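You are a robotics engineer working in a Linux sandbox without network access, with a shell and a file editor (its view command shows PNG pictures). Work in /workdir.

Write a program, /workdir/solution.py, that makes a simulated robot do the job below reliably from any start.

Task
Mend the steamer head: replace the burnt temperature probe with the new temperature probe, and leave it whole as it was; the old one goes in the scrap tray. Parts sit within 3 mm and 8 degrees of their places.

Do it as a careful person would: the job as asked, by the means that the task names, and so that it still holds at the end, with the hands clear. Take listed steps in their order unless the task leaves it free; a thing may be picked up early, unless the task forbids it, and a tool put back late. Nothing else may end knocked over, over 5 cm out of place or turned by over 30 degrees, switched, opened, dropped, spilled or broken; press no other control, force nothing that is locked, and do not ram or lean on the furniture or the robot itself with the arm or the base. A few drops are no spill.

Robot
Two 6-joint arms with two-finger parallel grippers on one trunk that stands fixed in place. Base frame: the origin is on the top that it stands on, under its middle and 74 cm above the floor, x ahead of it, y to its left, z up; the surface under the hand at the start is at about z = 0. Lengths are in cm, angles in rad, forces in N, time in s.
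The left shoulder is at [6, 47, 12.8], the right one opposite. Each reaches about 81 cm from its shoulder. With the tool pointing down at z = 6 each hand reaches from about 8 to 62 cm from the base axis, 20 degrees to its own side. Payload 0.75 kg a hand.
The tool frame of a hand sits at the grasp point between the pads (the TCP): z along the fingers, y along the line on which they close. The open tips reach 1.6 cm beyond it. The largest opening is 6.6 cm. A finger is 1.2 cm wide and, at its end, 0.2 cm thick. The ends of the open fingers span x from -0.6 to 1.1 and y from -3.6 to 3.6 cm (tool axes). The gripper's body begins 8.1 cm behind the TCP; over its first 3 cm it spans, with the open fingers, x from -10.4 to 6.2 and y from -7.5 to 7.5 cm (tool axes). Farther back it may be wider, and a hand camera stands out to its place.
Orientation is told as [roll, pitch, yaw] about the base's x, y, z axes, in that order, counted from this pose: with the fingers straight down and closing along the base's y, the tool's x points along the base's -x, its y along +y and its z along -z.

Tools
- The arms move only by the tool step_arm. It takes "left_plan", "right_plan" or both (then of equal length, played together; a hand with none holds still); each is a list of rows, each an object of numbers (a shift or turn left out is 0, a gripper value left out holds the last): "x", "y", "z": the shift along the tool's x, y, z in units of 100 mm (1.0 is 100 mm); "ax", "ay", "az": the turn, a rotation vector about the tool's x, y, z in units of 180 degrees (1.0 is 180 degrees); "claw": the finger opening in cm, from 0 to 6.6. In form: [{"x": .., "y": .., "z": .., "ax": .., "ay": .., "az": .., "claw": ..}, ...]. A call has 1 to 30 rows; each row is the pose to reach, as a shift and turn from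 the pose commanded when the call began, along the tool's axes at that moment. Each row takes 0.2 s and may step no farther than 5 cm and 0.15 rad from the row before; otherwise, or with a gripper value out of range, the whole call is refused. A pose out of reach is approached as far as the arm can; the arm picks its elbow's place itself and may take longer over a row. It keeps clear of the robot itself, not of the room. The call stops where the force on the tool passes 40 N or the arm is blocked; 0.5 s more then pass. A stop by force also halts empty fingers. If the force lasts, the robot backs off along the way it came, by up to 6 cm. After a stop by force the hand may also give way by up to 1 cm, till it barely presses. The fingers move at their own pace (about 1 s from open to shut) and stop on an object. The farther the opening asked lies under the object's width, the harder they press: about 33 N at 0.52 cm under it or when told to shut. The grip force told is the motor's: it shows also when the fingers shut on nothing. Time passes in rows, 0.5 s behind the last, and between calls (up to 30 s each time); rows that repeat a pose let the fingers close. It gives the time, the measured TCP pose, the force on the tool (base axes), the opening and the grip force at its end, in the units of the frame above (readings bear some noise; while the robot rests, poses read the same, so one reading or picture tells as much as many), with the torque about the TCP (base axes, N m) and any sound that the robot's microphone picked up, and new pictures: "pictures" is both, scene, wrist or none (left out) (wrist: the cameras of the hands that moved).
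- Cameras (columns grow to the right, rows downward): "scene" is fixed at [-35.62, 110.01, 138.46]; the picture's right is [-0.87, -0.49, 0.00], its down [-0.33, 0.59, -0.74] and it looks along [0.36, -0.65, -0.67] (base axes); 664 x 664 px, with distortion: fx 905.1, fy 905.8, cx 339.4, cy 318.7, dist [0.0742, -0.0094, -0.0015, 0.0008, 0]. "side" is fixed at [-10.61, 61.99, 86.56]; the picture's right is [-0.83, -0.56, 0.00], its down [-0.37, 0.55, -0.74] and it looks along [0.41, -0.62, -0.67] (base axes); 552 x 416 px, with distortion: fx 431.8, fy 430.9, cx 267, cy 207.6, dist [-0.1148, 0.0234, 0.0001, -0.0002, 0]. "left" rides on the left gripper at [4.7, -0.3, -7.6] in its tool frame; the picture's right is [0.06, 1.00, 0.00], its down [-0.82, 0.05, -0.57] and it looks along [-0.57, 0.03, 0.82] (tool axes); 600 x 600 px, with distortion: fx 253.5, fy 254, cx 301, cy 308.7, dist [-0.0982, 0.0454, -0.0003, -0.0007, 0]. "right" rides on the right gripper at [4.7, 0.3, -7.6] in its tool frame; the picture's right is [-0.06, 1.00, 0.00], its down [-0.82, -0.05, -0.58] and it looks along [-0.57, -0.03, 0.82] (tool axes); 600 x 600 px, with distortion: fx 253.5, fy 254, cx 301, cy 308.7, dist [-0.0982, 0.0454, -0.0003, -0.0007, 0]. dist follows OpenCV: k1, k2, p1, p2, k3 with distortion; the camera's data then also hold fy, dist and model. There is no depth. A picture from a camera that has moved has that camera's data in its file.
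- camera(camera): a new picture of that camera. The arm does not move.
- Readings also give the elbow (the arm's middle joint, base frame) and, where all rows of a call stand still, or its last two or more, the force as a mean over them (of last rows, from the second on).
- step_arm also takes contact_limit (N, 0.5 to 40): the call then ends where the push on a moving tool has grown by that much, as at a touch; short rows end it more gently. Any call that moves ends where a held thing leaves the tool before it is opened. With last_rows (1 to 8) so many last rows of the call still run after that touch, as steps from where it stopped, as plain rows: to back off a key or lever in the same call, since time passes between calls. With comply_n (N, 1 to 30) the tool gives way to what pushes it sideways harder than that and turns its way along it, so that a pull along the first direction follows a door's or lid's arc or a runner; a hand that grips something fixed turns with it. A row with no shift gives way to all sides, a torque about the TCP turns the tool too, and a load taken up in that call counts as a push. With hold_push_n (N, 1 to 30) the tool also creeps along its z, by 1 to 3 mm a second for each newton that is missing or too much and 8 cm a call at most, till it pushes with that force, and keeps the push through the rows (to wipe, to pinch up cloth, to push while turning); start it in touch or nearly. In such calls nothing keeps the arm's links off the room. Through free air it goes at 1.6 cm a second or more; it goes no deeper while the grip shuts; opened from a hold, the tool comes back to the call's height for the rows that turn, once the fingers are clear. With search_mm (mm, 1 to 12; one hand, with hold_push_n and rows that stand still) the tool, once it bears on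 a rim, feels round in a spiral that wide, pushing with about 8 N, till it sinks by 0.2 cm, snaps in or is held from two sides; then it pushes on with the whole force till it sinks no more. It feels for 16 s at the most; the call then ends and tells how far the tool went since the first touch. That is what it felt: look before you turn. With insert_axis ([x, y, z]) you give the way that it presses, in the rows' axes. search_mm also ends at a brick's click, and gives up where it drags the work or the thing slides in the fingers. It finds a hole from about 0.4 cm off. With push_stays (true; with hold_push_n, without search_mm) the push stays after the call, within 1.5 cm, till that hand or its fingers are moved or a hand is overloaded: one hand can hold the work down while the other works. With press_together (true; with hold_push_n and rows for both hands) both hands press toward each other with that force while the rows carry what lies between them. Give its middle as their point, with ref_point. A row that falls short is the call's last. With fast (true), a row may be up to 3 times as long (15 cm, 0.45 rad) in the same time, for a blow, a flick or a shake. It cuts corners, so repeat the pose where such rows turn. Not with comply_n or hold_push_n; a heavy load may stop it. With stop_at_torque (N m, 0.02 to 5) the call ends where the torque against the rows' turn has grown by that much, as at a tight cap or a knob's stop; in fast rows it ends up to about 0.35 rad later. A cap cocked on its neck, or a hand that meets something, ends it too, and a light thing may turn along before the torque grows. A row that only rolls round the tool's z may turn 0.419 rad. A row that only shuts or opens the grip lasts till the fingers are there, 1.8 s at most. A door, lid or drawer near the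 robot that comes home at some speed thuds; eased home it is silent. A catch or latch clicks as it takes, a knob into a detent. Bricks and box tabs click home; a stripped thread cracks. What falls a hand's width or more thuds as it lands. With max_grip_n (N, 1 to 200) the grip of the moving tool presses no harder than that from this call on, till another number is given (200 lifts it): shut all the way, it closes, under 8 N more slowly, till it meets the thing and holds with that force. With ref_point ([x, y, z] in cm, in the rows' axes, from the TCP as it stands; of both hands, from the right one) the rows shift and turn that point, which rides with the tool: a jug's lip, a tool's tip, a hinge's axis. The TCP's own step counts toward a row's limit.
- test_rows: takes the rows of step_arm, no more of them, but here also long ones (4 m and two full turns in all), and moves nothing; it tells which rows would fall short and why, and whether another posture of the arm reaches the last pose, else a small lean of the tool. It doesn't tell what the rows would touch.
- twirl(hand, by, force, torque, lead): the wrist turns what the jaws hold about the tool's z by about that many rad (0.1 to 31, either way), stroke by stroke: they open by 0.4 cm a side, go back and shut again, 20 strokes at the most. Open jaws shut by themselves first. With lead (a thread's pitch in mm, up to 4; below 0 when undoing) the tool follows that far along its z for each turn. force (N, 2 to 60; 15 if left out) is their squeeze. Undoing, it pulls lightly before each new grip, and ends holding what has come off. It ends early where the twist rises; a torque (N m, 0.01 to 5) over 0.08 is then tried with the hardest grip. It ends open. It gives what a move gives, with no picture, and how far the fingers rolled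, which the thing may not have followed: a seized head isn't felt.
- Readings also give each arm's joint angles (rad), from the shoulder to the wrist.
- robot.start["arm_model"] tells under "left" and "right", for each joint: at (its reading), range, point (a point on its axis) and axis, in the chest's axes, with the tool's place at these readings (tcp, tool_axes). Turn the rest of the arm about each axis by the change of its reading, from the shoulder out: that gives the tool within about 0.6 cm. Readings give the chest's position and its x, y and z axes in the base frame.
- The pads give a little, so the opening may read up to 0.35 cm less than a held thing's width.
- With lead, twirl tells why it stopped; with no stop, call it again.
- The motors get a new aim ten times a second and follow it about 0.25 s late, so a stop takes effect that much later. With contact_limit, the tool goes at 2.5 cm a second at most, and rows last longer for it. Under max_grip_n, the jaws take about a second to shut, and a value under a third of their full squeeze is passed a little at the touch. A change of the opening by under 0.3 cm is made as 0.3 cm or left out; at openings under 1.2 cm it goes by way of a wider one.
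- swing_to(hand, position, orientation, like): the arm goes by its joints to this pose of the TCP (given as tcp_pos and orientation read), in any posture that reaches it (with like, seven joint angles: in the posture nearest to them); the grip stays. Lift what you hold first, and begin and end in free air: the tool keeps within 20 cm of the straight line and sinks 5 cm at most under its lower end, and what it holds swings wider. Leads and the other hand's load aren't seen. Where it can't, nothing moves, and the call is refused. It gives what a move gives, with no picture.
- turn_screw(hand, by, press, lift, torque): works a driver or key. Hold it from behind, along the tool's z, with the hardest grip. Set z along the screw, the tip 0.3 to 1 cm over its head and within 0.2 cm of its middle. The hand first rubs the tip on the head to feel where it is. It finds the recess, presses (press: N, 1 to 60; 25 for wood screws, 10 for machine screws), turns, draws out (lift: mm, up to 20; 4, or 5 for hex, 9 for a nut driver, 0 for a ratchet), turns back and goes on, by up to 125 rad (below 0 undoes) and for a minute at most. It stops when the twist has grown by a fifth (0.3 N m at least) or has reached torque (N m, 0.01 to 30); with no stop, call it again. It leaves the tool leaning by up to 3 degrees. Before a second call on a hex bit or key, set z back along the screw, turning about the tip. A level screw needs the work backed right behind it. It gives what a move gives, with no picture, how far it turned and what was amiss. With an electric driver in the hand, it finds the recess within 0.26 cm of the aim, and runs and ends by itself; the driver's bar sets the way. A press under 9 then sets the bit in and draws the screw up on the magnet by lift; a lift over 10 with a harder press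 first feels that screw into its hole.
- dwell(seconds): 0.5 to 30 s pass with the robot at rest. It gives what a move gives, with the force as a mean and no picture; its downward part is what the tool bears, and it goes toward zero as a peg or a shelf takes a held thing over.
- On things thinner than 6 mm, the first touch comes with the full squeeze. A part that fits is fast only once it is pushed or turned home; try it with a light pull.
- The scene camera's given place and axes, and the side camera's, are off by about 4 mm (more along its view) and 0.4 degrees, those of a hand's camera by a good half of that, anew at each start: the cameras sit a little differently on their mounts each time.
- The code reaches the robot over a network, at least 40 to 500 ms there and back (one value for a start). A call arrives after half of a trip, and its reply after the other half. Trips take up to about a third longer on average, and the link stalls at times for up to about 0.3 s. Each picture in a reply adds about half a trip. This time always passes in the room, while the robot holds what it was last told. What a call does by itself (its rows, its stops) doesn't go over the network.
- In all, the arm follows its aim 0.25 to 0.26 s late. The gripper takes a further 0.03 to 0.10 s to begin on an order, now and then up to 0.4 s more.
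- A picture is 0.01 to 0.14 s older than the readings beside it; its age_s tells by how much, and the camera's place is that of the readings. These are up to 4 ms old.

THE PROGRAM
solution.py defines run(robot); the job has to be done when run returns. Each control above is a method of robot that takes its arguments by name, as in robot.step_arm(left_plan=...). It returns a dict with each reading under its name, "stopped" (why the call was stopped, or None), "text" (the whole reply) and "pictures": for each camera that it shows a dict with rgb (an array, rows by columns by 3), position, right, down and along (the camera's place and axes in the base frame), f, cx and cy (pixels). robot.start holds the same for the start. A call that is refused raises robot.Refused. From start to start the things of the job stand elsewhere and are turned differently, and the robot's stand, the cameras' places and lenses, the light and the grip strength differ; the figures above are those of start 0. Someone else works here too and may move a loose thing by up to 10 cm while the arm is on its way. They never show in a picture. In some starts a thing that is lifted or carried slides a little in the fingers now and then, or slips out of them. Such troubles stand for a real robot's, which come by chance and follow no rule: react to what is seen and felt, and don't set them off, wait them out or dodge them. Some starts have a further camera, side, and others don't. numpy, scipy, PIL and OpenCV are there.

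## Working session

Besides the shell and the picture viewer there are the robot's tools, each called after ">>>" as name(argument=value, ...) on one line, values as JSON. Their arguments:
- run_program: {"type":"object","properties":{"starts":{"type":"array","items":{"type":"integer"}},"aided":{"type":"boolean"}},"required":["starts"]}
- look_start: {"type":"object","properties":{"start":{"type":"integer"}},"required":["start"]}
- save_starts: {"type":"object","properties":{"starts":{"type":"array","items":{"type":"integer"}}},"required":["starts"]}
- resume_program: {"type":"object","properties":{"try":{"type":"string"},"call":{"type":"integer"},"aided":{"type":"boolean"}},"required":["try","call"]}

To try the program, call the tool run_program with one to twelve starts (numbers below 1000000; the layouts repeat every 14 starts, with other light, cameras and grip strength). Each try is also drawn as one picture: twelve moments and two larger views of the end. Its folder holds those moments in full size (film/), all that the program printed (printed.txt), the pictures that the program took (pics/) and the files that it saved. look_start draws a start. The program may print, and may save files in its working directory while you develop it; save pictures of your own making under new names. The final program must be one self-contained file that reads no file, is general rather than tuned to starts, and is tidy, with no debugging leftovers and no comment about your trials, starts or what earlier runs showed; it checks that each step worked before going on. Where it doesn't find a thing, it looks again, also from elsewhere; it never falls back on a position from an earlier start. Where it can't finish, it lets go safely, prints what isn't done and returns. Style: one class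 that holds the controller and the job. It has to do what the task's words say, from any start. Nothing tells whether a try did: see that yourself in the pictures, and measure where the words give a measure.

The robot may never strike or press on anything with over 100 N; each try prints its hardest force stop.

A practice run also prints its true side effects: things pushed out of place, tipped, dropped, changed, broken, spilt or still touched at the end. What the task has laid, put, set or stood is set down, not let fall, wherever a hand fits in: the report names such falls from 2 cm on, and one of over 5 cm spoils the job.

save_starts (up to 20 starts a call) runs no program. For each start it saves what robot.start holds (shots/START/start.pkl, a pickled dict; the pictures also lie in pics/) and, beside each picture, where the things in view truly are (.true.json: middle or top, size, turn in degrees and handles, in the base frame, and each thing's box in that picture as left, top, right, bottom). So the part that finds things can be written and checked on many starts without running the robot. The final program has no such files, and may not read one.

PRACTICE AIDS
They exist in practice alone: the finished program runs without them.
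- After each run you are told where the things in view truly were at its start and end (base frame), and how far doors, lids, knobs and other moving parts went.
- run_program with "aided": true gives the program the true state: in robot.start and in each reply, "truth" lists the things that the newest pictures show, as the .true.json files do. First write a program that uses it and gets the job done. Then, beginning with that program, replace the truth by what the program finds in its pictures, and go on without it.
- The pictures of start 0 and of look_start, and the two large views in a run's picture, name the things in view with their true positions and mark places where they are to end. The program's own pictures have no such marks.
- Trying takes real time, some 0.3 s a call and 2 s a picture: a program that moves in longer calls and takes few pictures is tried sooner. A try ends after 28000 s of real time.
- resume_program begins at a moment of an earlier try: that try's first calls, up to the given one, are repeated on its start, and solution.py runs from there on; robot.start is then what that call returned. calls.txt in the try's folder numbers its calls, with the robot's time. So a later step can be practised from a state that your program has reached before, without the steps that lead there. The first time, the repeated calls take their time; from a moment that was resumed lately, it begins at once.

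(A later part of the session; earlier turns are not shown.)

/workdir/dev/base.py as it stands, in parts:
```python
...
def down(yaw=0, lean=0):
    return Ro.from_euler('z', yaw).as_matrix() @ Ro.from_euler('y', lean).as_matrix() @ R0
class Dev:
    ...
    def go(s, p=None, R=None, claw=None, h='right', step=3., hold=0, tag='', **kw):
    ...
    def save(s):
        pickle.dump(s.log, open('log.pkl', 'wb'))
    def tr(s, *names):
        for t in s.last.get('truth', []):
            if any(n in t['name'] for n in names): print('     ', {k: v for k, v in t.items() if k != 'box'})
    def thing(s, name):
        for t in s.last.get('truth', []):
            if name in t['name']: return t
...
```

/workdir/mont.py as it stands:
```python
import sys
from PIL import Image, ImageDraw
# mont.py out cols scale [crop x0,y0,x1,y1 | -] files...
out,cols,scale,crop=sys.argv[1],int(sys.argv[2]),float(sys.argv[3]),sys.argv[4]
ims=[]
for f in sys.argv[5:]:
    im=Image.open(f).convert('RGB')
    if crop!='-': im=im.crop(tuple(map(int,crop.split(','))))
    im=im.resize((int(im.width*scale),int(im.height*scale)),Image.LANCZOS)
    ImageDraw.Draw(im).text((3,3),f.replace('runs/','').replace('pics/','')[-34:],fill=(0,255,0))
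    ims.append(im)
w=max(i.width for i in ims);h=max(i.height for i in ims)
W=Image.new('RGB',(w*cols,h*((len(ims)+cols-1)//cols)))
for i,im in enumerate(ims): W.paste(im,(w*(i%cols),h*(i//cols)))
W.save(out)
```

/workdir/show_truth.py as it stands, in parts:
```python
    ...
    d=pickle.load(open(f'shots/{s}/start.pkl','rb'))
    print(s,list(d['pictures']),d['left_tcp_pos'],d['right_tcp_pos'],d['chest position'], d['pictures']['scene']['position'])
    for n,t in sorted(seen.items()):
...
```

>>> resume_program(try="003_start1", call=32, aided=true)

```text
start 1: the program ran to its end; ended at 148 s after 55 calls; force stops 0; side effects: head probe is still touched; picture: runs/004_start1/film.png
truly, at the start (base frame, cm): new temperature probe middle [34.8, -3.2, 2.4], turned -6.0 degrees; head cover middle [31.6, -20.7, 6.7], turned -90.0 degrees; head scrap top [28.1, -43.3, 0.4], turned -86.0 degrees; machine base middle [35.1, 45.0, 2.3], turned -90.0 degrees; wiring chart middle [63.5, 45.0, 13.3], turned -90.0 degrees; red lead middle [36.9, 24.6, 0.3]; red plug middle [28.0, 26.6, 0.7], turned 90.0 degrees; red plug middle [28.0, 22.4, 0.7], turned 90.0 degrees; scrap tray middle [28.1, -43.3, 1.1], turned -86.0 degrees; green plug middle [28.0, 18.1, 0.7], turned 90.0 degrees; green lead middle [36.9, 16.0, 0.3]; green plug middle [28.0, 13.9, 0.7], turned 90.0 degrees; steamer head leaflet middle [59.1, -17.9, 13.3], turned -101.0 degrees
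truly, at the end (base frame, cm): new temperature probe middle [34.5, -3.4, 8.9], turned -6.0 degrees; contact cap middle [31.7, -17.7, 3.8], turned -91.0 degrees; head cover middle [15.2, -20.7, 2.2], turned -90.0 degrees; burnt temperature probe middle [28.3, -42.9, 2.8], turned -73.0 degrees; head scrap top [28.1, -43.3, 0.4], turned -86.0 degrees; probe holder middle [33.7, 4.0, 1.2], turned -89.0 degrees; brown probe wire middle [33.8, -15.1, 4.2]; red probe wire middle [29.6, -15.1, 4.4]; machine base middle [35.1, 45.0, 2.3], turned -90.0 degrees; green plug middle [28.0, 13.9, 0.7], turned 90.0 degrees; green lead middle [36.9, 16.0, 0.3]; green plug middle [28.0, 18.1, 0.7], turned 90.0 degrees; wiring chart middle [63.5, 45.0, 13.3], turned -90.0 degrees; steamer head leaflet middle [59.1, -17.9, 13.3], turned -101.0 degrees; red plug middle [28.0, 22.4, 0.7], turned 90.0 degrees; red lead middle [36.9, 24.6, 0.3]
 [34.71 -3.38 12.54] d [-0.09 -0.18 -0.46] dR [-0.69  0.57  0.  ] F [-6.5, -10.0, -3.0] T [0.17, -0.04, 0.02] open 6.6 0.1 stop None
new t 130.3 pos [34.77 -3.33  7.85] d [-0.03 -0.13 -0.15] dR [-0.29  0.29 -0.11] F [0.9, 1.3, 3.1] T [-0.11, 0.1, 0.04] open 6.6 0.1 stop None
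   fix t 131.4 pos [34.75 -3.28  7.79] d [-0.08 -0.21 -0.36] dR [-0.69  0.52 -0.23] F [-2.8, -2.0, 0.1] T [-0.06, 0.18, 0.05] open 6.6 0.1 stop None
   fix t 132.6 pos [34.73 -3.3   7.79] d [-0.15 -0.31 -0.57] dR [-1.09  0.75 -0.34] F [-4.7, -7.5, -1.0] T [0.17, -0.04, -0.01] open 6.6 0.1 stop None
   fix t 133.7 pos [34.83 -3.21  7.78] d [-0.12 -0.32 -0.79] dR [-1.32  0.74 -0.23] F [-1.2, -2.0, 0.4] T [0.03, 0.04, -0.01] open 6.6 0.0 stop None
   fix t 134.9 pos [34.75 -3.15  7.78] d [-0.17 -0.27 -1.01] dR [-1.55  0.63 -0.11] F [1.4, 1.0, -0.2] T [-0.08, 0.14, -0.01] open 6.6 0.1 stop None
   pic t 135.7 pos [34.75 -3.14  7.79] d [-0.17 -0.26 -1.  ] dR [-1.55  0.63 -0.11] F [-0.6, -1.4, -0.8] T [-0.02, 0.08, -0.02] open 6.6 0.0 stop None
new t 138.4 pos [34.69 -3.28  4.49] d [-0.11 -0.08 -0.01] dR [-0.29 -0.    0.11] F [0.5, 0.7, 1.3] T [-0.13, 0.1, -0.02] open 3.0 0.0 stop None
   fix t 139.6 pos [34.64 -3.34  4.09] d [-0.27 -0.22 -0.42] dR [-0.92  0.23  0.23] F [-4.6, -6.7, -0.1] T [0.09, -0.04, -0.05] open 3.0 0.0 stop None
   fix t 140.7 pos [34.68 -3.31  4.11] d [-0.39 -0.33 -0.81] dR [-1.2   0.75 -0.05] F [-3.4, -5.3, -0.9] T [-0.1, 0.0, 0.02] open 3.0 0.1 stop None
   fix t 141.9 pos [34.85 -3.3   4.19] d [-0.34 -0.43 -1.12] dR [-1.61  0.86 -0.06] F [-1.1, -2.3, -0.8] T [-0.11, 0.15, -0.01] open 3.0 0.1 stop None
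   fix t 143.1 pos [34.9  -3.16  4.38] d [-0.24 -0.39 -1.24] dR [-1.72  0.86 -0.06] F [3.0, 3.1, -0.7] T [-0.15, 0.01, 0.02] open 3.0 0.1 stop None
   pic t 143.8 pos [34.9  -3.16  4.38] d [-0.24 -0.39 -1.24] dR [-1.6   0.86 -0.06] F [1.2, 3.2, -1.3] T [-0.19, 0.05, 0.01] open 3.0 0.1 stop None
grip t 145.0 pos [34.91 -3.11  4.4 ] d [-0.23 -0.34 -1.22] dR [-1.49  0.74 -0.17] F [1.6, 1.2, -0.9] T [-0.18, 0.02, 0.05] open 1.05 32.1 stop None
      {'name': 'new temperature probe', 'centre': [34.8, -3.1, 2.4], 'size': [1.2, 1.2, 4.7], 'yaw': -6.0, 'tilt': 0, 'foot_top_z': [0.0, 4.7]}
lift t 147.6 pos [34.68 -3.38 10.88] d [-0.12 -0.18 -2.12] dR [-2.18  1.26 -0.05] F [1.3, 1.6, -3.9] T [0.07, -0.12, 0.01] open 1.05 31.5 stop None
      {'name': 'new temperature probe', 'centre': [34.5, -3.4, 8.9], 'size': [1.2, 1.2, 4.7], 'yaw': -6.0, 'tilt': 1, 'foot_top_z': [6.5, 11.2]}
```

```bash
cd /workdir/runs/004_start1; grep -v "   fix" printed.txt | sed "s/'size': [^]]*], //; s/'name': //; s/temperature //" | cut -c1-170 | head -62; ls pics/*.png | tr '\n' ' '
```

```text
fwd t 57.9 pos [ 31.49 -16.94  11.29] d [-0.11 -0.34 -0.21] dR [-0.17  0.23  0.01] F [-3.8, -5.3, -2.2] T [0.14, -0.05, -0.02] open 2.0 32.3 stop None
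      {'contact cap', 'centre': [31.5, -17.1, 9.7], 'yaw': -90.0, 'tilt': 0, 'foot_top_z': [7.7, 11.7]}
down t 61.3 pos [ 31.74 -16.53   5.77] d [0.14 0.07 0.27] dR [ 0.17 -0.17 -0.1 ] F [1.5, 0.9, 2.5] T [-0.1, 0.16, -0.03] open 2.0 32.1 stop None
      {'contact cap', 'centre': [31.7, -16.6, 4.2], 'yaw': -90.0, 'tilt': 0, 'foot_top_z': [2.2, 6.2]}
down t 63.2 pos [ 31.64 -16.66   4.89] d [ 0.04 -0.06  1.89] dR [ 0.11 -0.11  0.01] F [0.5, 1.3, 0.5] T [0.13, -0.18, -0.01] open 2.0 32.2 stop stopped in row 7 (right ha
      {'contact cap', 'centre': [31.7, -16.7, 3.3], 'yaw': -90.0, 'tilt': 0, 'foot_top_z': [1.3, 5.3]}
open t 64.2 pos [ 31.53 -16.86   4.89] d [-0.11 -0.2   0.  ] dR [-0.63  0.29 -0.12] F [-0.7, -0.6, -0.6] T [0.04, -0.13, 0.01] open 3.2 0.0 stop None
      {'contact cap', 'centre': [31.7, -17.7, 3.8], 'yaw': -91.0, 'tilt': 23, 'foot_top_z': [1.3, 6.3]}
up t 66.6 pos [ 31.54 -16.82  10.17] d [-0.06 -0.22 -0.83] dR [-1.72  1.2  -0.13] F [0.0, 1.9, -3.7] T [0.13, -0.14, 0.02] open 3.2 0.1 stop None
      {'contact cap', 'centre': [31.7, -17.7, 3.8], 'yaw': -91.0, 'tilt': 23, 'foot_top_z': [1.3, 6.3]}
over t 68.0 pos [ 31.61 -20.97   8.59] d [ 0.01  0.03 -0.41] dR [-1.09  0.92 -0.12] F [5.7, 5.6, -0.9] T [-0.16, 0.07, 0.02] open 3.2 0.2 stop None
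   pic t 73.3 pos [ 31.48 -21.03   9.04] d [-0.17  0.05 -0.25] dR [-0.69  0.69  0.17] F [0.9, 1.1, -1.4] T [-0.02, 0.02, -0.07] open 3.2 0.0 stop None
      {'contact cap', 'centre': [31.7, -17.7, 3.8], 'yaw': -91.0, 'tilt': 23, 'foot_top_z': [1.3, 6.3]}
      {'burnt probe', 'centre': [31.6, -21.0, 3.8], 'yaw': -88.0, 'tilt': 0, 'foot_top_z': [1.4, 6.1]}
at t 75.7 pos [ 31.64 -20.9    6.41] d [0.04 0.1  0.51] dR [0.  0.  0.1] F [0.4, 0.0, 1.9] T [-0.11, 0.12, 0.0] open 3.2 0.1 stop None
   pic t 81.1 pos [ 31.46 -21.1    5.66] d [-0.25 -0.01 -0.26] dR [-0.46  0.64  0.01] F [-0.7, -0.5, -1.6] T [0.1, -0.08, -0.04] open 3.2 0.1 stop None
      {'contact cap', 'centre': [31.7, -17.7, 3.8], 'yaw': -91.0, 'tilt': 23, 'foot_top_z': [1.3, 6.3]}
      {'burnt probe', 'centre': [31.6, -21.0, 3.8], 'yaw': -88.0, 'tilt': 0, 'foot_top_z': [1.4, 6.1]}
grip t 82.3 pos [ 31.51 -21.19   5.67] d [-0.2  -0.1  -0.25] dR [-0.63  0.64 -0.05] F [-0.7, -0.4, 0.4] T [0.1, -0.12, 0.0] open 1.05 32.0 stop None
      {'burnt probe', 'centre': [31.6, -21.0, 3.8], 'yaw': -89.0, 'tilt': 2, 'foot_top_z': [1.4, 6.2]}
lift t 83.7 pos [ 31.53 -21.19   5.79] d [-0.07 -0.19 -0.51] dR [-0.75  0.75 -0.05] F [1.9, 1.4, -2.7] T [0.2, -0.16, -0.03] open 1.05 32.1 stop None
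      {'burnt probe', 'centre': [31.6, -21.0, 3.9], 'yaw': -89.0, 'tilt': 2, 'foot_top_z': [1.5, 6.3]}
lift t 84.8 pos [ 31.51 -21.18   5.94] d [-0.09 -0.18 -0.66] dR [-0.86  0.92 -0.05] F [3.5, 2.1, -5.0] T [0.17, -0.12, 0.0] open 1.05 32.2 stop None
      {'burnt probe', 'centre': [31.6, -21.0, 4.1], 'yaw': -89.0, 'tilt': 2, 'foot_top_z': [1.7, 6.4]}
lift t 86.2 pos [ 31.52 -21.16   6.25] d [-0.08 -0.16 -0.65] dR [-0.98  0.92 -0.05] F [3.1, 3.2, -5.4] T [0.21, -0.16, 0.0] open 1.05 32.3 stop None
      {'burnt probe', 'centre': [31.5, -21.1, 4.4], 'yaw': -89.0, 'tilt': 2, 'foot_top_z': [2.0, 6.7]}
lift t 87.4 pos [ 31.52 -21.19   6.5 ] d [-0.08 -0.19 -0.7 ] dR [-0.97  1.04 -0.16] F [2.5, 1.5, -4.7] T [0.17, -0.13, -0.03] open 1.05 32.1 stop None
      {'burnt probe', 'centre': [31.5, -21.1, 4.6], 'yaw': -89.0, 'tilt': 2, 'foot_top_z': [2.3, 7.0]}
lift t 88.6 pos [ 31.52 -21.18   6.88] d [-0.08 -0.18 -0.62] dR [-0.98  0.92 -0.05] F [2.5, 2.2, -5.6] T [0.21, -0.18, 0.02] open 1.05 32.0 stop None
      {'burnt probe', 'centre': [31.5, -21.1, 5.0], 'yaw': -89.0, 'tilt': 2, 'foot_top_z': [2.6, 7.4]}
lift t 90.0 pos [ 31.45 -21.23   7.37] d [-0.15 -0.23 -0.63] dR [-1.15  1.15 -0.1 ] F [0.9, 0.9, -4.8] T [0.12, -0.13, 0.02] open 1.05 31.9 stop None
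      {'burnt probe', 'centre': [31.5, -21.1, 5.5], 'yaw': -89.0, 'tilt': 1, 'foot_top_z': [3.1, 7.9]}
lift t 91.8 pos [ 31.38 -21.2    8.27] d [-0.22 -0.2  -0.73] dR [-1.26  1.32  0.01] F [0.6, 1.0, -4.5] T [0.08, -0.1, 0.0] open 1.05 31.7 stop None
      {'burnt probe', 'centre': [31.4, -21.1, 6.4], 'yaw': -88.0, 'tilt': 1, 'foot_top_z': [4.0, 8.8]}
lift t 93.5 pos [ 31.36 -21.24   9.25] d [-0.24 -0.24 -0.75] dR [-1.26  1.32  0.01] F [-0.4, 0.6, -4.3] T [0.1, -0.1, 0.01] open 1.05 32.0 stop None
      {'burnt probe', 'centre': [31.4, -21.1, 7.4], 'yaw': -88.0, 'tilt': 1, 'foot_top_z': [5.0, 9.7]}
lift t 95.5 pos [ 31.41 -21.16  13.22] d [-0.19 -0.16 -0.78] dR [-1.26  1.32  0.01] F [1.2, -0.1, -4.5] T [0.12, -0.07, -0.01] open 1.05 31.9 stop None
      {'burnt probe', 'centre': [31.4, -21.1, 11.4], 'yaw': -88.0, 'tilt': 1, 'foot_top_z': [9.0, 13.7]}
tray t 98.9 pos [ 28.15 -43.12  14.3 ] d [0.05 0.18 0.3 ] dR [0.06 0.47 0.12] F [5.1, 2.1, 0.5] T [-0.04, -0.12, 0.06] open 1.05 31.9 stop None
      {'burnt probe', 'centre': [28.2, -43.0, 12.4], 'yaw': -72.0, 'tilt': 2, 'foot_top_z': [10.0, 14.8]}
tray t 100.9 pos [ 28.05 -43.2    6.57] d [-0.05  0.1   0.57] dR [ 0.17 -0.05 -0.17] F [0.8, 0.5, 3.4] T [-0.1, 0.21, 0.05] open 1.05 32.2 stop None
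      {'burnt probe', 'centre': [28.1, -43.1, 4.6], 'yaw': -72.0, 'tilt': 3, 'foot_top_z': [2.2, 7.0]}
down t 103.9 pos [ 28.18 -43.16   4.7 ] d [0.08 0.14 1.7 ] dR [ 0.17 -0.05 -0.06] F [3.5, -0.2, -0.6] T [-0.01, -0.18, 0.04] open 1.05 31.6 stop stopped in row 12 (right 
      {'burnt probe', 'centre': [28.2, -43.0, 2.8], 'yaw': -73.0, 'tilt': 2, 'foot_top_z': [0.4, 5.1]}
open t 104.9 pos [ 28.12 -43.16   4.67] d [-0.06  0.   -0.03] dR [-0.    0.11  0.06] F [5.2, 1.0, -1.0] T [-0.01, -0.16, 0.0] open 3.25 0.1 stop None
      {'burnt probe', 'centre': [28.3, -42.9, 2.8], 'yaw': -73.0, 'tilt': 2, 'foot_top_z': [0.4, 5.1]}
tray t 106.9 pos [ 27.71 -43.23  13.51] d [-0.39  0.07 -0.49] dR [-0.06  1.09  0.08] F [0.9, 0.9, -3.6] T [0.07, -0.14, -0.02] open 3.25 0.1 stop None
      {'burnt probe', 'centre': [28.3, -42.9, 2.8], 'yaw': -73.0, 'tilt': 1, 'foot_top_z': [0.4, 5.1]}
look t 109.5 pos [ 31.37 -21.39   8.64] d [-0.23 -0.39 -0.36] dR [-0.4   0.17 -0.22] F [-4.5, -4.2, -0.1] T [0.05, 0.01, -0.02] open 6.6 0.0 stop None
look t 111.2 pos [ 31.33 -21.26   8.83] d [-0.27 -0.26 -0.17] dR [-0.35  0.55 -0.01] F [-3.6, -6.1, 0.0] T [0.17, 0.01, 0.02] open 6.6 0.1 stop None
look t 114.6 pos [ 31.5  -20.98   8.32] d [-0.1   0.02 -0.68] dR [-1.09  0.8   0.06] F [5.3, 5.1, -1.2] T [-0.18, 0.1, 0.02] open 6.6 0.0 stop None
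look t 116.2 pos [ 31.48 -21.12   9.45] d [-0.12 -0.12 -0.55] dR [-1.01  0.69 -0.3 ] F [3.4, 5.8, -1.0] T [-0.03, 0.06, -0.06] open 6.6 0.0 stop None
look t 119.6 pos [ 31.21 -21.15   8.82] d [-0.39 -0.15 -0.18] dR [-0.69  0.51  0.21] F [-4.2, -2.1, 1.0] T [-0.06, -0.02, 0.03] open 6.6 0.1 stop None
look t 121.2 pos [ 31.36 -21.17   9.81] d [-0.24 -0.17 -0.19] dR [-0.46  0.58 -0.37] F [-4.2, -5.7, -0.6] T [0.14, -0.02, 0.02] open 6.6 0.0 stop None
look t 124.7 pos [ 31.35 -21.14   8.83] d [-0.25 -0.14 -0.17] dR [-0.85  0.46 -0.05] F [-5.6, -3.3, 0.1] T [0.05, -0.19, -0.02] open 6.6 0.0 stop None
look t 126.5 pos [ 31.55 -21.    12.36] d [-0.05  0.   -0.64] dR [-0.69  1.32  0.01] F [6.5, 3.8, -0.3] T [0.01, 0.07, 0.03] open 6.6 0.0 stop None
new t 128.9 pos [34.71 -3.38 12.54] d [-0.09 -0.18 -0.46] dR [-0.69  0.57  0.  ] F [-6.5, -10.0, -3.0] T [0.17, -0.04, 0.02] open 6.6 0.1 stop None
new t 130.3 pos [34.77 -3.33  7.85] d [-0.03 -0.13 -0.15] dR [-0.29  0.29 -0.11] F [0.9, 1.3, 3.1] T [-0.11, 0.1, 0.04] open 6.6 0.1 stop None
   pic t 135.7 pos [34.75 -3.14  7.79] d [-0.17 -0.26 -1.  ] dR [-1.55  0.63 -0.11] F [-0.6, -1.4, -0.8] T [-0.02, 0.08, -0.02] open 6.6 0.0 stop None
new t 138.4 pos [34.69 -3.28  4.49] d [-0.11 -0.08 -0.01] dR [-0.29 -0.    0.11] F [0.5, 0.7, 1.3] T [-0.13, 0.1, -0.02] open 3.0 0.0 stop None
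   pic t 143.8 pos [34.9  -3.16  4.38] d [-0.24 -0.39 -1.24] dR [-1.6   0.86 -0.06] F [1.2, 3.2, -1.3] T [-0.19, 0.05, 0.01] open 3.0 0.1 stop None
grip t 145.0 pos [34.91 -3.11  4.4 ] d [-0.23 -0.34 -1.22] dR [-1.49  0.74 -0.17] F [1.6, 1.2, -0.9] T [-0.18, 0.02, 0.05] open 1.05 32.1 stop None
pics/043_right.png pics/043_scene.png pics/044_right.png pics/045_right.png pics/047_right.png pics/048_right.png pics/049_right.png pics/057_right.png pics/064_right.png pics/065_right.png pics/066_right.png pics/068_right.png pics/069_right.png pics/070_right.png pics/071_right.png pics/072_right.png pics/074_right.png pics/075_right.png pics/076_right.png pics/078_right.png pics/079_right.png pics/081_right.png pics/082_right.png pics/083_right.png pics/085_right.png pics/086_right.png pics/087_right.png pics/089_right.png pics/090_right.png pics/091_right.png pics/093_right.png pics/094_right.png pics/095_right.png pics/102_right.png pics/109_right.png pics/110_right.png pics/111_right.png 
```

```bash
cd /workdir/runs/004_start1/pics; python3 /workdir/mont.py /tmp/m.png 3 1.8 150,120,450,380 047_right.png 049_right.png 065_right.png 085_right.png 086_right.png 087_right.png 090_right.png 109_right.png 111_right.png
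```

```text
(no output)
```

View /tmp/m.png

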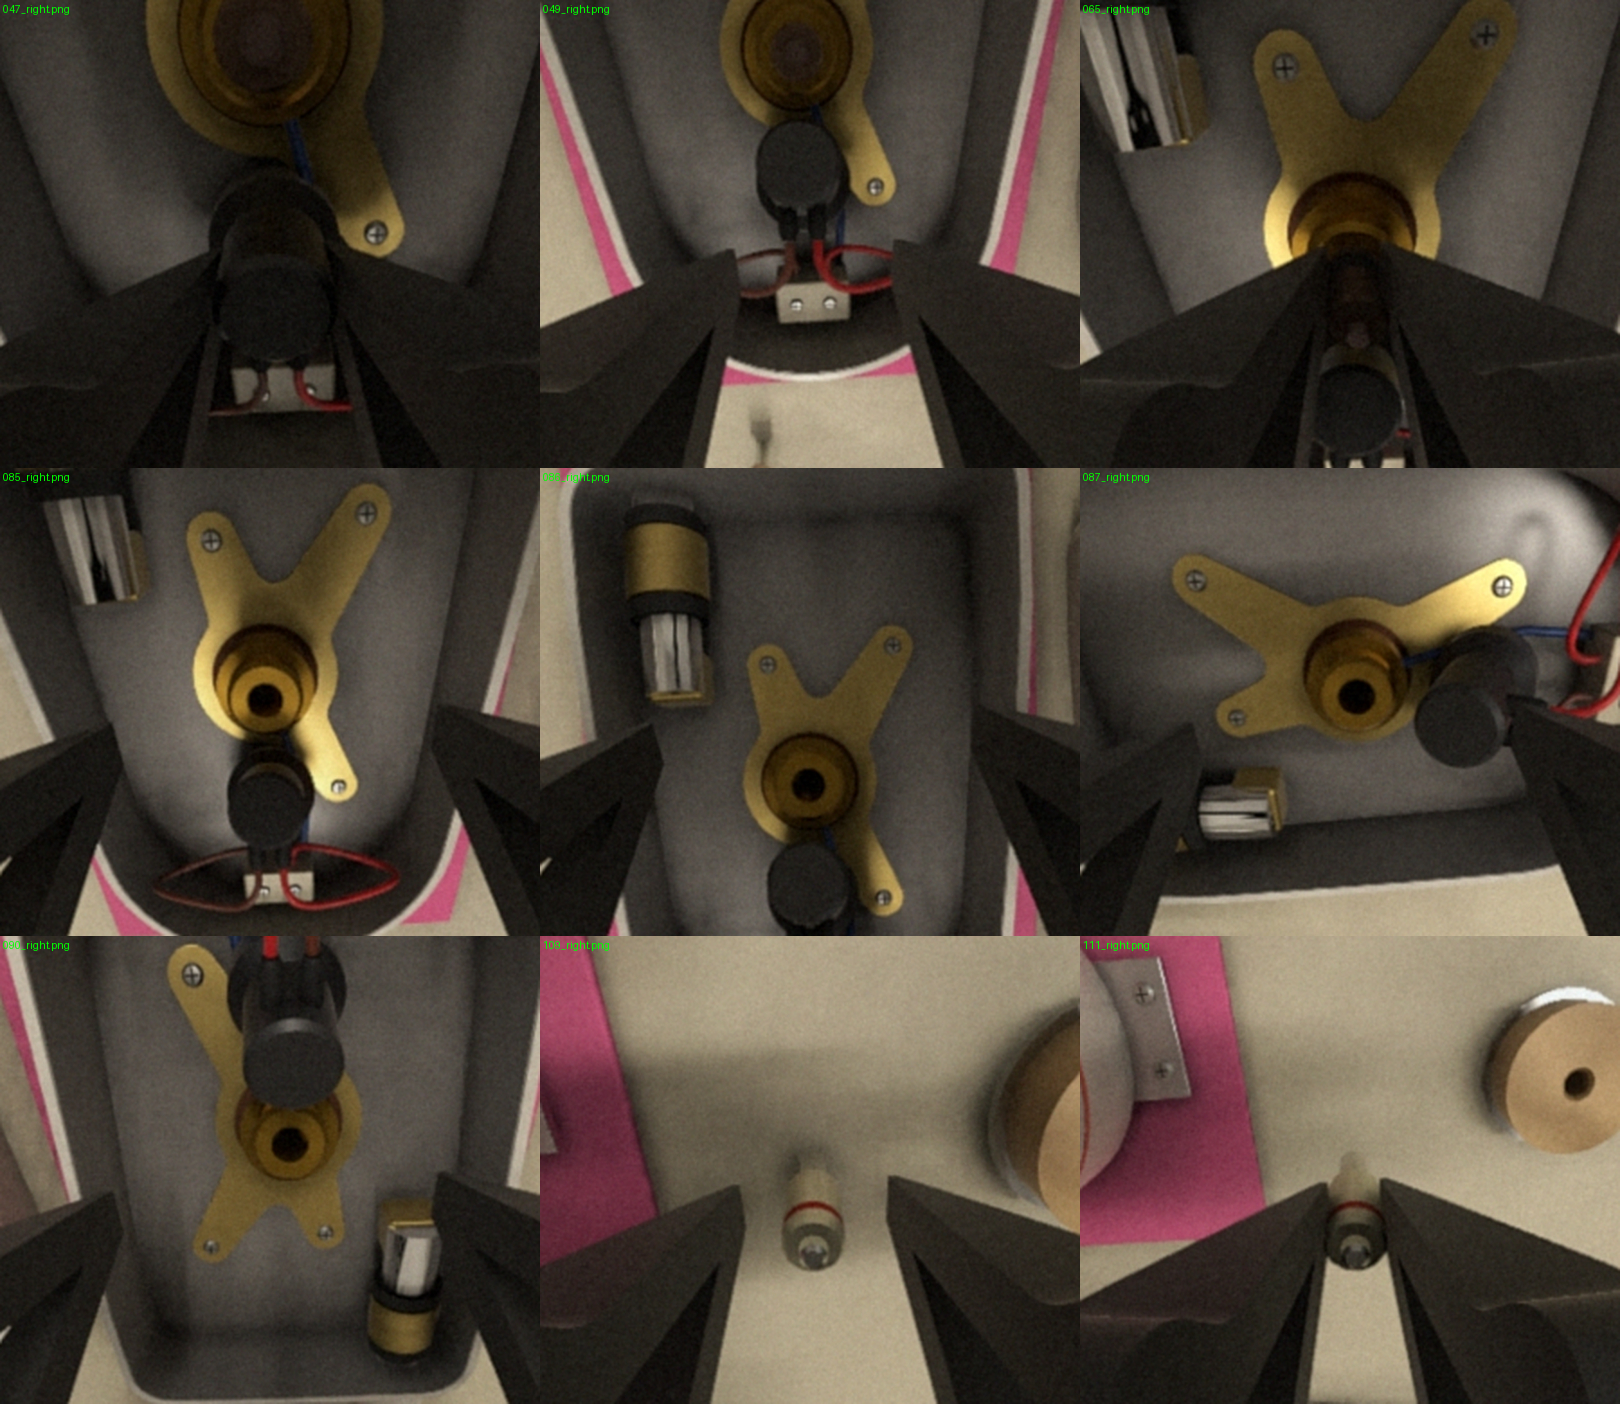

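```bash
cd /workdir && cat > dev/vis.py <<'E'
import numpy as np, cv2, json, pickle, glob, os
from scipy.spatial.transform import Rotation as Ro
np.set_printoptions(precision=3, suppress=True, linewidth=200)
R0 = np.diag([-1., 1., -1.])
def load(path):
    c = json.load(open(path.replace('.png', '.json')))
    c['rgb'] = cv2.imread(path)[..., ::-1].copy()
    A = np.array([c['right'], c['down'], c['along']]).T
    U, _, V = np.linalg.svd(A); c['R'] = U @ V; c['p'] = np.array(c['position'], float); c['path'] = path
    return c
def proj(c, P, R=None, p=None):
    R = c['R'] if R is None else R; p = c['p'] if p is None else p
    q = (np.asarray(P, float) - p) @ R
    z = np.maximum(q[..., 2], 1e-3); x = q[..., 0] / z; y = q[..., 1] / z
    k1, k2, p1, p2, k3 = c['dist']; r = x * x + y * y; g = 1 + r * (k1 + r * (k2 + r * k3))
    return np.stack([c['f'] * (x * g + 2 * p1 * x * y + p2 * (r + 2 * x * x)) + c['cx'], c['fy'] * (y * g + p1 * (r + 2 * y * y) + 2 * p2 * x * y) + c['cy']], -1)
def ray(c, uv, R=None):
    R = c['R'] if R is None else R
    K = np.array([[c['f'], 0, c['cx']], [0, c['fy'], c['cy']], [0, 0, 1]])
    n = cv2.undistortPointsIter(np.array(uv, float).reshape(-1, 1, 2), K, np.array(c['dist'], float), None, None, (3, 50, 1e-9)).reshape(-1, 2)
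    return np.c_[n, np.ones(len(n))] @ R.T
def ortho(c, z, x0, x1, y0, y1, s=30, grid=True):
    # columns: y grows to the right; rows: x grows downward
    Y, X = np.meshgrid(np.arange(y0, y1, 1 / s), np.arange(x0, x1, 1 / s))
    uv = proj(c, np.stack([X, Y, np.full_like(X, z)], -1)).astype(np.float32)
    im = cv2.remap(c['rgb'], uv[..., 0], uv[..., 1], cv2.INTER_CUBIC)
    im = (255 * (im / 255.) ** .7).astype(np.uint8)
    if grid:
        for x in range(int(np.ceil(x0)), int(x1) + 1):
            for y in range(int(np.ceil(y0)), int(y1) + 1):
                cv2.circle(im, (int((y - y0) * s), int((x - x0) * s)), 2 if x % 5 == 0 and y % 5 == 0 else 0, (0, 255, 0), -1)
            if x % 2 == 0: cv2.putText(im, str(x), (0, int((x - x0) * s) + 4), 0, .4, (0, 255, 255))
        for y in range(int(np.ceil(y0)), int(y1) + 1):
            if y % 2 == 0: cv2.putText(im, str(y), (int((y - y0) * s) - 10, 10), 0, .4, (0, 255, 255))
    return im
def show(ims, cols=2, path='/tmp/m.png'):
    h = max(i.shape[0] for i in ims); w = max(i.shape[1] for i in ims)
    W = np.zeros((h * ((len(ims) + cols - 1) // cols), w * cols, 3), np.uint8)
    for k, i in enumerate(ims):
        if i.ndim == 2: i = np.dstack([i] * 3)
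        W[h * (k // cols):h * (k // cols) + i.shape[0], w * (k % cols):w * (k % cols) + i.shape[1]] = i
    cv2.imwrite(path, W[..., ::-1])
E
cd dev; python3 - <<'E'
from vis import *
a='../runs/002_start1/pics/'
B=(21,43,-37,-4,26)
show([ortho(load(a+'001_right.png'),0.1,*B),ortho(load(a+'001_right.png'),7.4,*B),ortho(load(a+'021_right.png'),0.8,*B),ortho(load(a+'021_right.png'),5.0,*B),ortho(load(a+'026_right.png'),0.8,*B),ortho(load(a+'026_right.png'),5.0,*B)])
E
```

```text
(no output)
```

View /tmp/m.png

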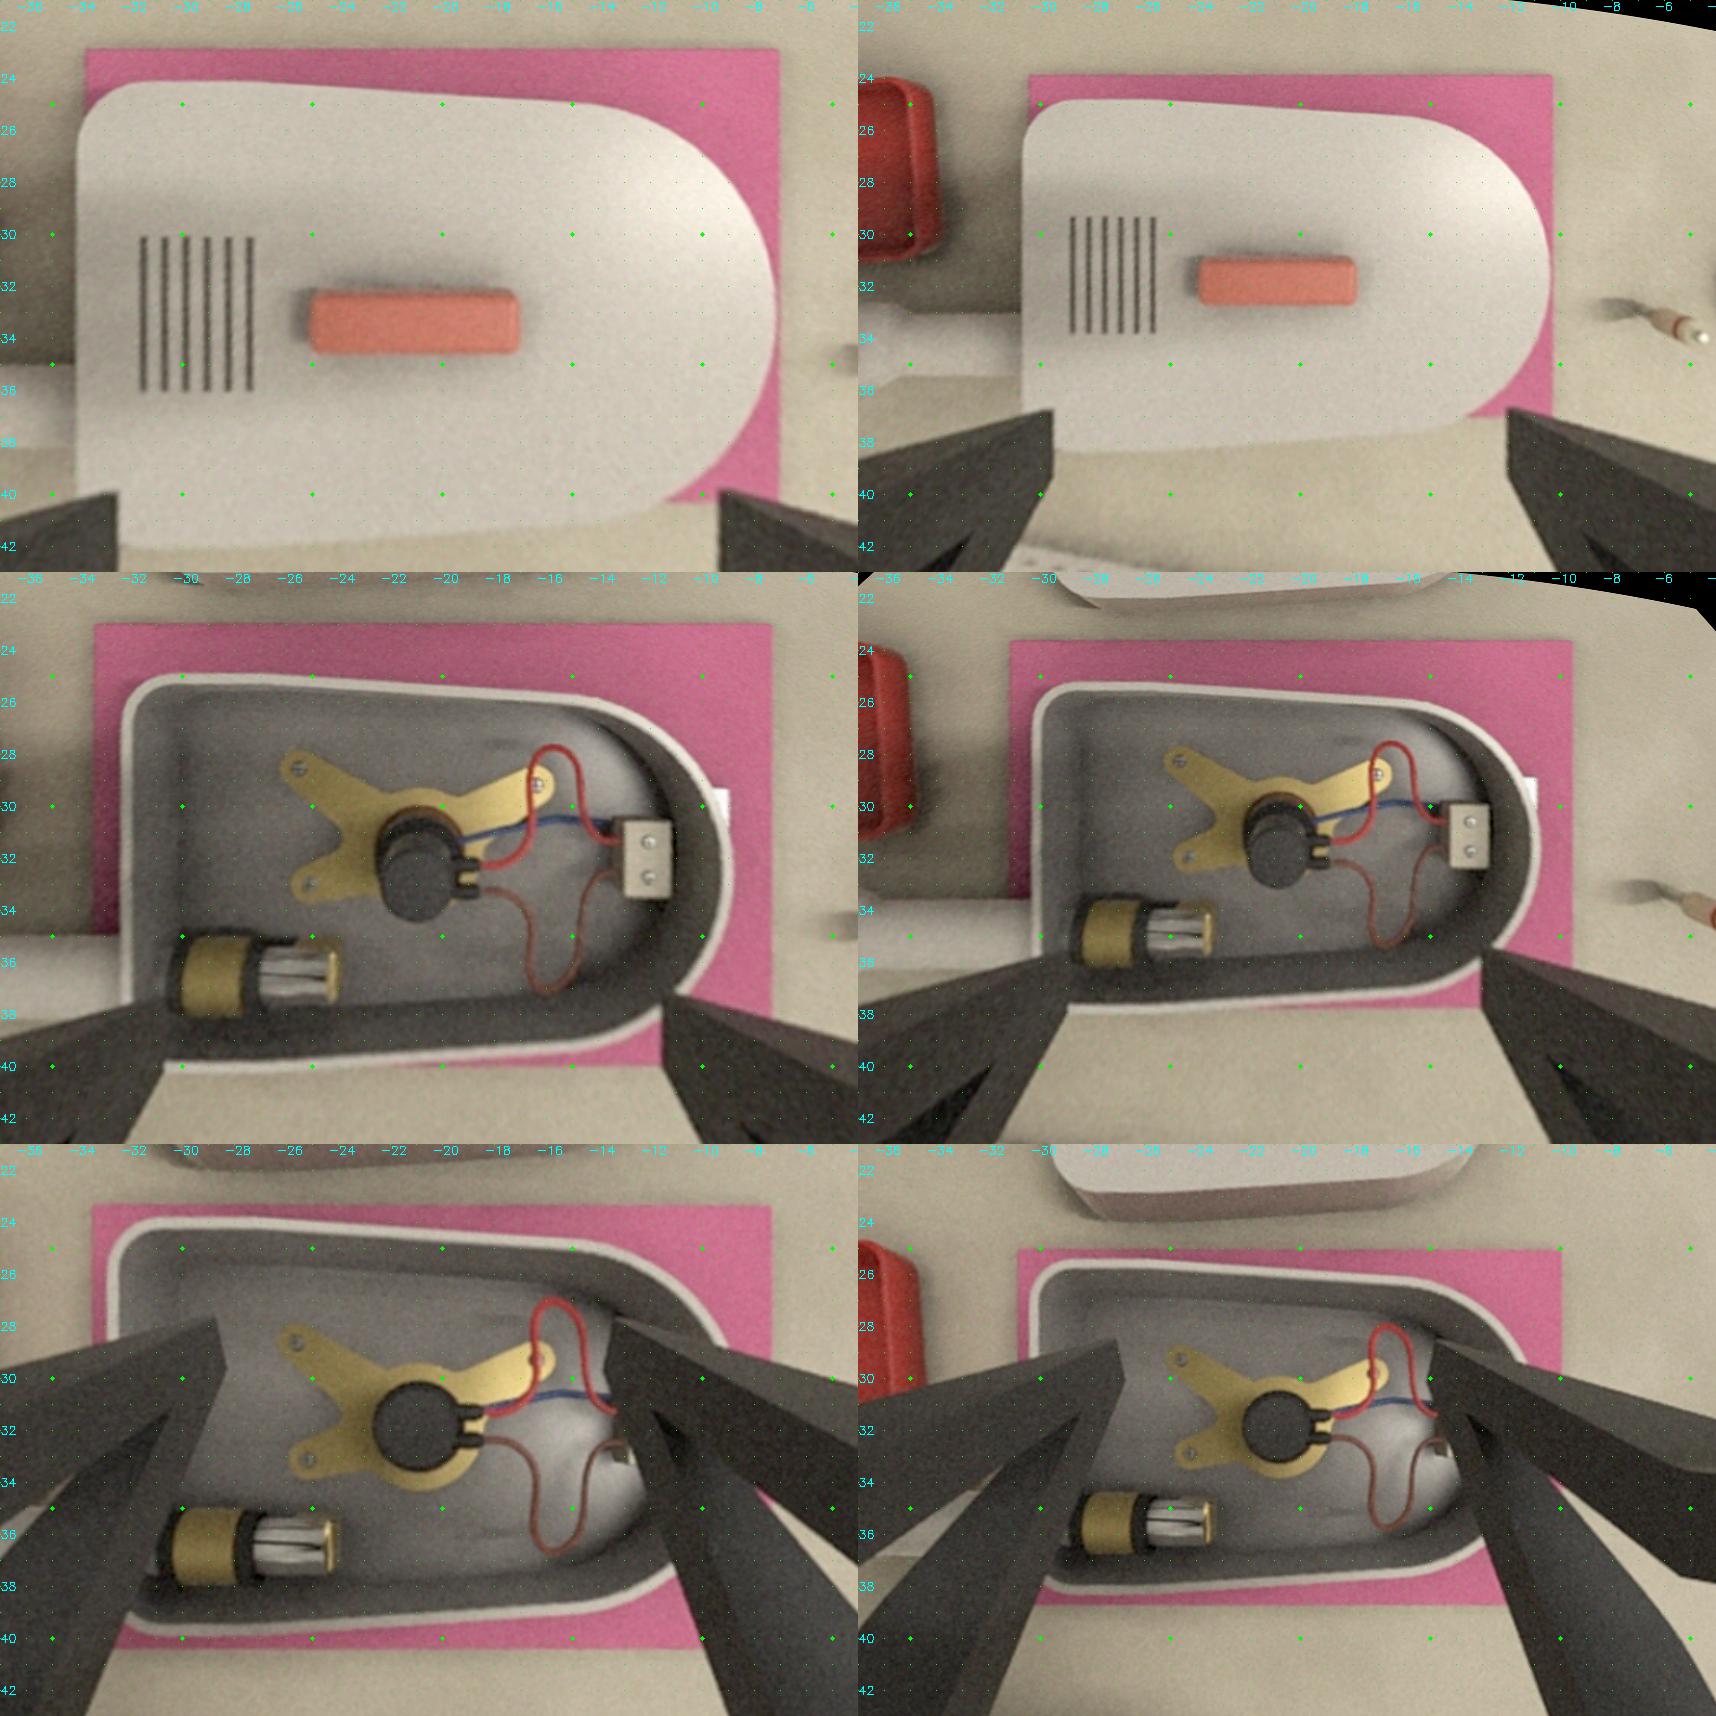

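```bash
cd /workdir && cat > dev/x4.py <<'E'
def run(robot):
    d = Dev(robot)
    Y=down(np.pi/2)
    d.cmd['right']=(np.array([31.6,-20.7,11.5]),Y)
    for x,y,a in ((35,-20,25),(35,-20,0),(28.2,-20.3,-25),(34.6,-18.8,25),(34.3,-17.5,35),(34.3,-17.5,0)):
        print('SPOT',x,y,a)
        d.go([x,y,11], down(np.pi/2+np.radians(a)), hold=2, step=.5, tag='fwd')
        d.go([x,y,5.5], hold=2, step=.5, tag='down')
        d.go([x,y,3], step=.2, tag='down', contact_limit=4, pictures='wrist'); d.tr('cap')
        d.go(claw=3.0, tag='open', hold=5, pictures='wrist'); d.tr('cap')
        robot.dwell(seconds=5); d.go(pictures='wrist'); d.tr('cap')
        if d.thing('cap')['tilt']>8: break
        d.go(claw=0, tag='grip')
        d.go([x,y,11], hold=2, step=.5, tag='up')
    d.save()
E
cat dev/base.py dev/x4.py > solution.py
cat > pr.sh <<'E'
#!/bin/bash
sed "s/'size': [^]]*], //; s/'name': //; s/temperature //" runs/$1*/printed.txt | cut -c1-${2:-170}
E
chmod +x pr.sh
```

```text
(no output)
```

>>> resume_program(try="003_start1", call=32, aided=true)

```text
start 1: the program ran to its end; ended at 71 s after 6 calls; force stops 0; side effects: head cap is still touched; head probe old is still touched; picture: runs/005_start1/film.png
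truly, at the start (base frame, cm): new temperature probe middle [34.8, -3.2, 2.4], turned -6.0 degrees; head cover middle [31.6, -20.7, 6.7], turned -90.0 degrees; head scrap top [28.1, -43.3, 0.4], turned -86.0 degrees; machine base middle [35.1, 45.0, 2.3], turned -90.0 degrees; wiring chart middle [63.5, 45.0, 13.3], turned -90.0 degrees; red lead middle [36.9, 24.6, 0.3]; red plug middle [28.0, 26.6, 0.7], turned 90.0 degrees; red plug middle [28.0, 22.4, 0.7], turned 90.0 degrees; scrap tray middle [28.1, -43.3, 1.1], turned -86.0 degrees; green plug middle [28.0, 18.1, 0.7], turned 90.0 degrees; green lead middle [36.9, 16.0, 0.3]; green plug middle [28.0, 13.9, 0.7], turned 90.0 degrees; steamer head leaflet middle [59.1, -17.9, 13.3], turned -101.0 degrees
truly, at the end (base frame, cm): new temperature probe middle [34.8, -3.2, 2.4], turned -6.0 degrees; contact cap middle [35.2, -20.6, 3.6], turned -67.0 degrees; head cover middle [15.2, -20.7, 2.2], turned -90.0 degrees; burnt temperature probe middle [31.5, -21.0, 3.8], turned -88.0 degrees; head scrap top [28.1, -43.3, 0.4], turned -86.0 degrees; brown probe wire middle [34.8, -16.1, 3.8]; red probe wire middle [31.2, -17.2, 4.5]; machine base middle [35.1, 45.0, 2.3], turned -90.0 degrees; steamer head leaflet middle [59.1, -17.9, 13.3], turned -101.0 degrees; probe holder middle [33.7, 4.0, 1.2], turned -89.0 degrees; scrap tray middle [28.1, -43.3, 1.1], turned -86.0 degrees; wiring chart middle [63.5, 45.0, 13.3], turned -90.0 degrees; red lead middle [36.9, 24.6, 0.3]; red plug middle [28.0, 26.6, 0.7], turned 90.0 degrees; red plug middle [28.0, 22.4, 0.7], turned 90.0 degrees; green plug middle [28.0, 13.9, 0.7], turned 90.0 degrees
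SPOT 35 -20 25
fwd t 57.7 pos [ 34.71 -20.14  10.8 ] d [-0.29 -0.14 -0.2 ] dR [-0.22  0.47 -0.18] F [-4.6, -4.3, -1.6] T [-0.04, 0.06, -0.03] open 2.0 32.3 stop None
down t 60.9 pos [ 35.07 -19.93   5.69] d [0.07 0.07 0.19] dR [ 0.25 -0.14 -0.29] F [0.6, 1.3, 2.5] T [-0.06, 0.13, -0.01] open 2.0 31.5 stop None
down t 62.8 pos [ 34.83 -20.08   4.94] d [-0.17 -0.08  1.94] dR [-0.25  0.26 -0.12] F [-1.9, -0.7, -1.2] T [0.1, -0.07, -0.01] open 2.0 31.8 stop stopped in row 7 (right hand): the force on the tool changed by as much as was asked; the commanded pose now lies on the row's line, as far along as the tool got
      {'name': 'contact cap', 'centre': [34.9, -20.1, 3.3], 'size': [3.4, 3.0, 4.0], 'yaw': -65.0, 'tilt': 0, 'foot_top_z': [1.3, 5.3]}
open t 64.8 pos [ 34.53 -20.14   4.95] d [-0.3  -0.06  0.01] dR [-0.34  0.47 -0.57] F [-2.3, -1.0, 4.7] T [-0.1, -0.11, -0.11] open 2.88 0.1 stop None
      {'name': 'contact cap', 'centre': [35.2, -20.6, 3.6], 'size': [3.4, 3.0, 4.0], 'yaw': -67.0, 'tilt': 15, 'foot_top_z': [1.3, 6.0]}
 t 71.1 pos [ 34.52 -20.15   4.95] d [-0.31 -0.07  0.01] dR [-0.34  0.47 -0.57] F [-4.4, -1.0, 3.1] T [-0.06, -0.03, -0.13] open 2.9 0.1 stop None
      {'name': 'contact cap', 'centre': [35.2, -20.6, 3.6], 'size': [3.4, 3.0, 4.0], 'yaw': -67.0, 'tilt': 15, 'foot_top_z': [1.3, 6.0]}
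```

```bash
cd /workdir && ./pr.sh 005 | grep "SPOT\|cap"; ls runs/005*/pics/*.png | wc -l; python3 mont.py /tmp/m.png 3 1.3 110,60,490,420 $(ls runs/005*/pics/*right.png | tail -n +2 | awk 'NR%3==0')
```

```text
SPOT 35 -20 25
      {'contact cap', 'centre': [34.9, -20.1, 3.3], 'yaw': -65.0, 'tilt': 0, 'foot_top_z': [1.3, 5.3]}
      {'contact cap', 'centre': [35.2, -20.6, 3.6], 'yaw': -67.0, 'tilt': 15, 'foot_top_z': [1.3, 6.0]}
      {'contact cap', 'centre': [35.2, -20.6, 3.6], 'yaw': -67.0, 'tilt': 15, 'foot_top_z': [1.3, 6.0]}
5
```

View /tmp/m.png

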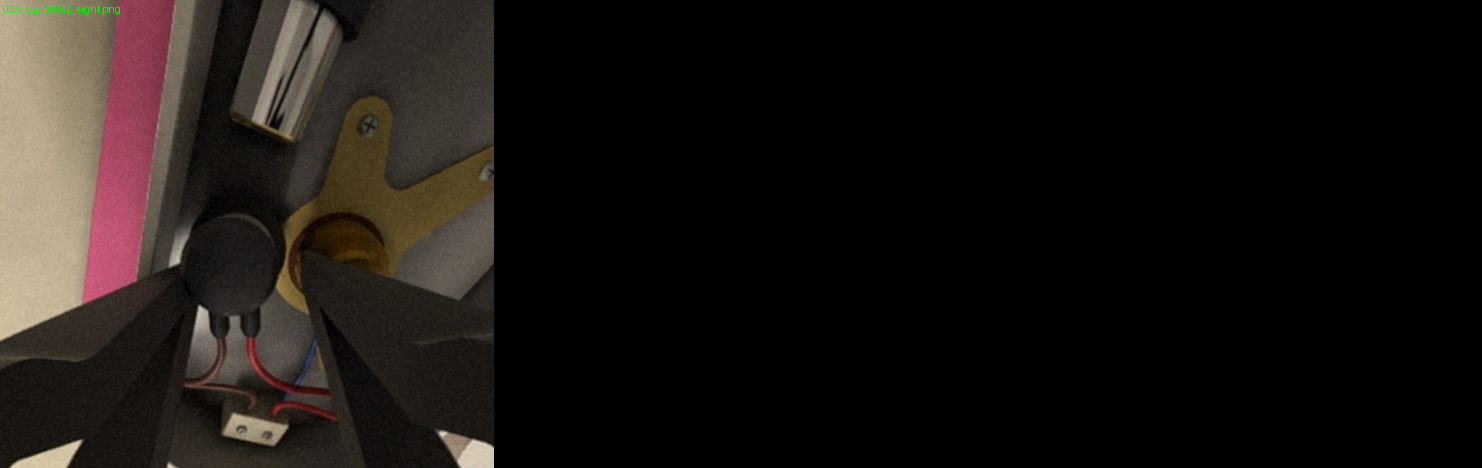

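```bash
cd /workdir && cat > dev/x5.py <<'E'
def run(robot):
    d = Dev(robot)
    Y=down(np.pi/2)
    key=round(robot.start['right_tcp_pos'][0],1)
    spot={30.4:(31.6,-17.9,0),35.5:(28.2,-23.8,-20),28.8:(31.6,-17.6,0),28.7:(31.6,-17.6,0),26.6:(27.9,-17.5,-60),26.7:(27.9,-17.5,-60)}.get(key,(31.6,-17.9,0))
    d.go([31.6,-20.7,22], down(0), hold=2, tag='above', pictures='wrist')
    for c in (4.5,3,1.5,0): d.go(claw=c, tag='shut', pictures='wrist')
    d.go([31.6,-20.7,16], Y, claw=3.5, hold=2, tag='above90', pictures='wrist')
    d.go([31.6,-20.7,11.5], hold=2, tag='near', pictures='wrist')
    d.go([31.6,-20.7,9.0], hold=2, step=1, tag='at', pictures='wrist')
    d.go(claw=0, tag='grip', pictures='wrist'); d.tr('cover')
    for z in (9.6,9.9,10.2,10.5,10.8):
        d.go([31.6,-20.7,z], hold=2, step=1, tag='lift')
    d.go([31.6,-20.7,13], hold=2, step=1, tag='lift', pictures='wrist'); d.tr('cover')
    d.go([15,-20.7,13], hold=2, step=2, tag='aside', pictures='wrist'); d.tr('cover')
    d.go([15,-20.7,6], hold=2, step=2, tag='down')
    d.go([15,-20.7,3], step=.2, tag='down', contact_limit=5, pictures='wrist'); d.tr('cover')
    d.go(claw=4, tag='open')
    d.go([15,-20.7,14], hold=2, step=2, tag='up', claw=6.6, pictures='wrist')
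    d.go([31.6,-21,14], down(0), hold=2, tag='look', pictures='wrist')
    d.go([31.6,-21,11], down(np.pi/2,-.5), hold=2, tag='look', pictures='wrist')
    d.go([31.6,-21,10], Y, claw=4, hold=2, tag='above', pictures='wrist')
    d.go([31.6,-20.9,6.4], step=1, hold=2, tag='at', pictures='wrist')
    d.go(claw=0, tag='grip', pictures='wrist'); d.tr('cap')
    for z in (6.9,7.2,7.5,7.8,8.1,8.4):
        d.go([31.6,-20.9,z], hold=2, step=.3, tag='lift')
    d.go([31.6,-20.7,11.6], hold=2, step=.5, tag='lift', pictures='wrist'); d.tr('cap')
    x,y,a=spot; print('SPOT',spot)
    d.go([x,y+.5,11.2] if y>-20 else [x,-20.7,11.2], down(np.pi/2+np.radians(a)), hold=2, step=.5, tag='fwd')
    d.go([x,y+.5,7], hold=2, step=.5, tag='down', pictures='wrist'); d.tr('cap')
    off=np.array(d.thing('cap')['centre'])[:2]-[x,y+.5+.25]
    d.go([x-off[0],y-off[1],3], step=.2, tag='down', contact_limit=4, pictures='wrist'); d.tr('cap')
    d.go(claw=3.4, tag='open', hold=5, pictures='wrist'); d.tr('cap')
    d.go([x,y,11], hold=2, step=.5, tag='up', pictures='wrist'); d.tr('cap')
    robot.dwell(seconds=5)
    d.go([31.6,-19,11], down(0), claw=6.6, hold=2, tag='look', pictures='wrist'); d.tr('cap')
    d.go([31.6,-19,9], down(0,-.6), claw=6.6, hold=2, tag='look', pictures='wrist'); d.tr('cap')
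    d.save()
E
cat dev/base.py dev/x5.py > solution.py
```

```text
(no output)
```

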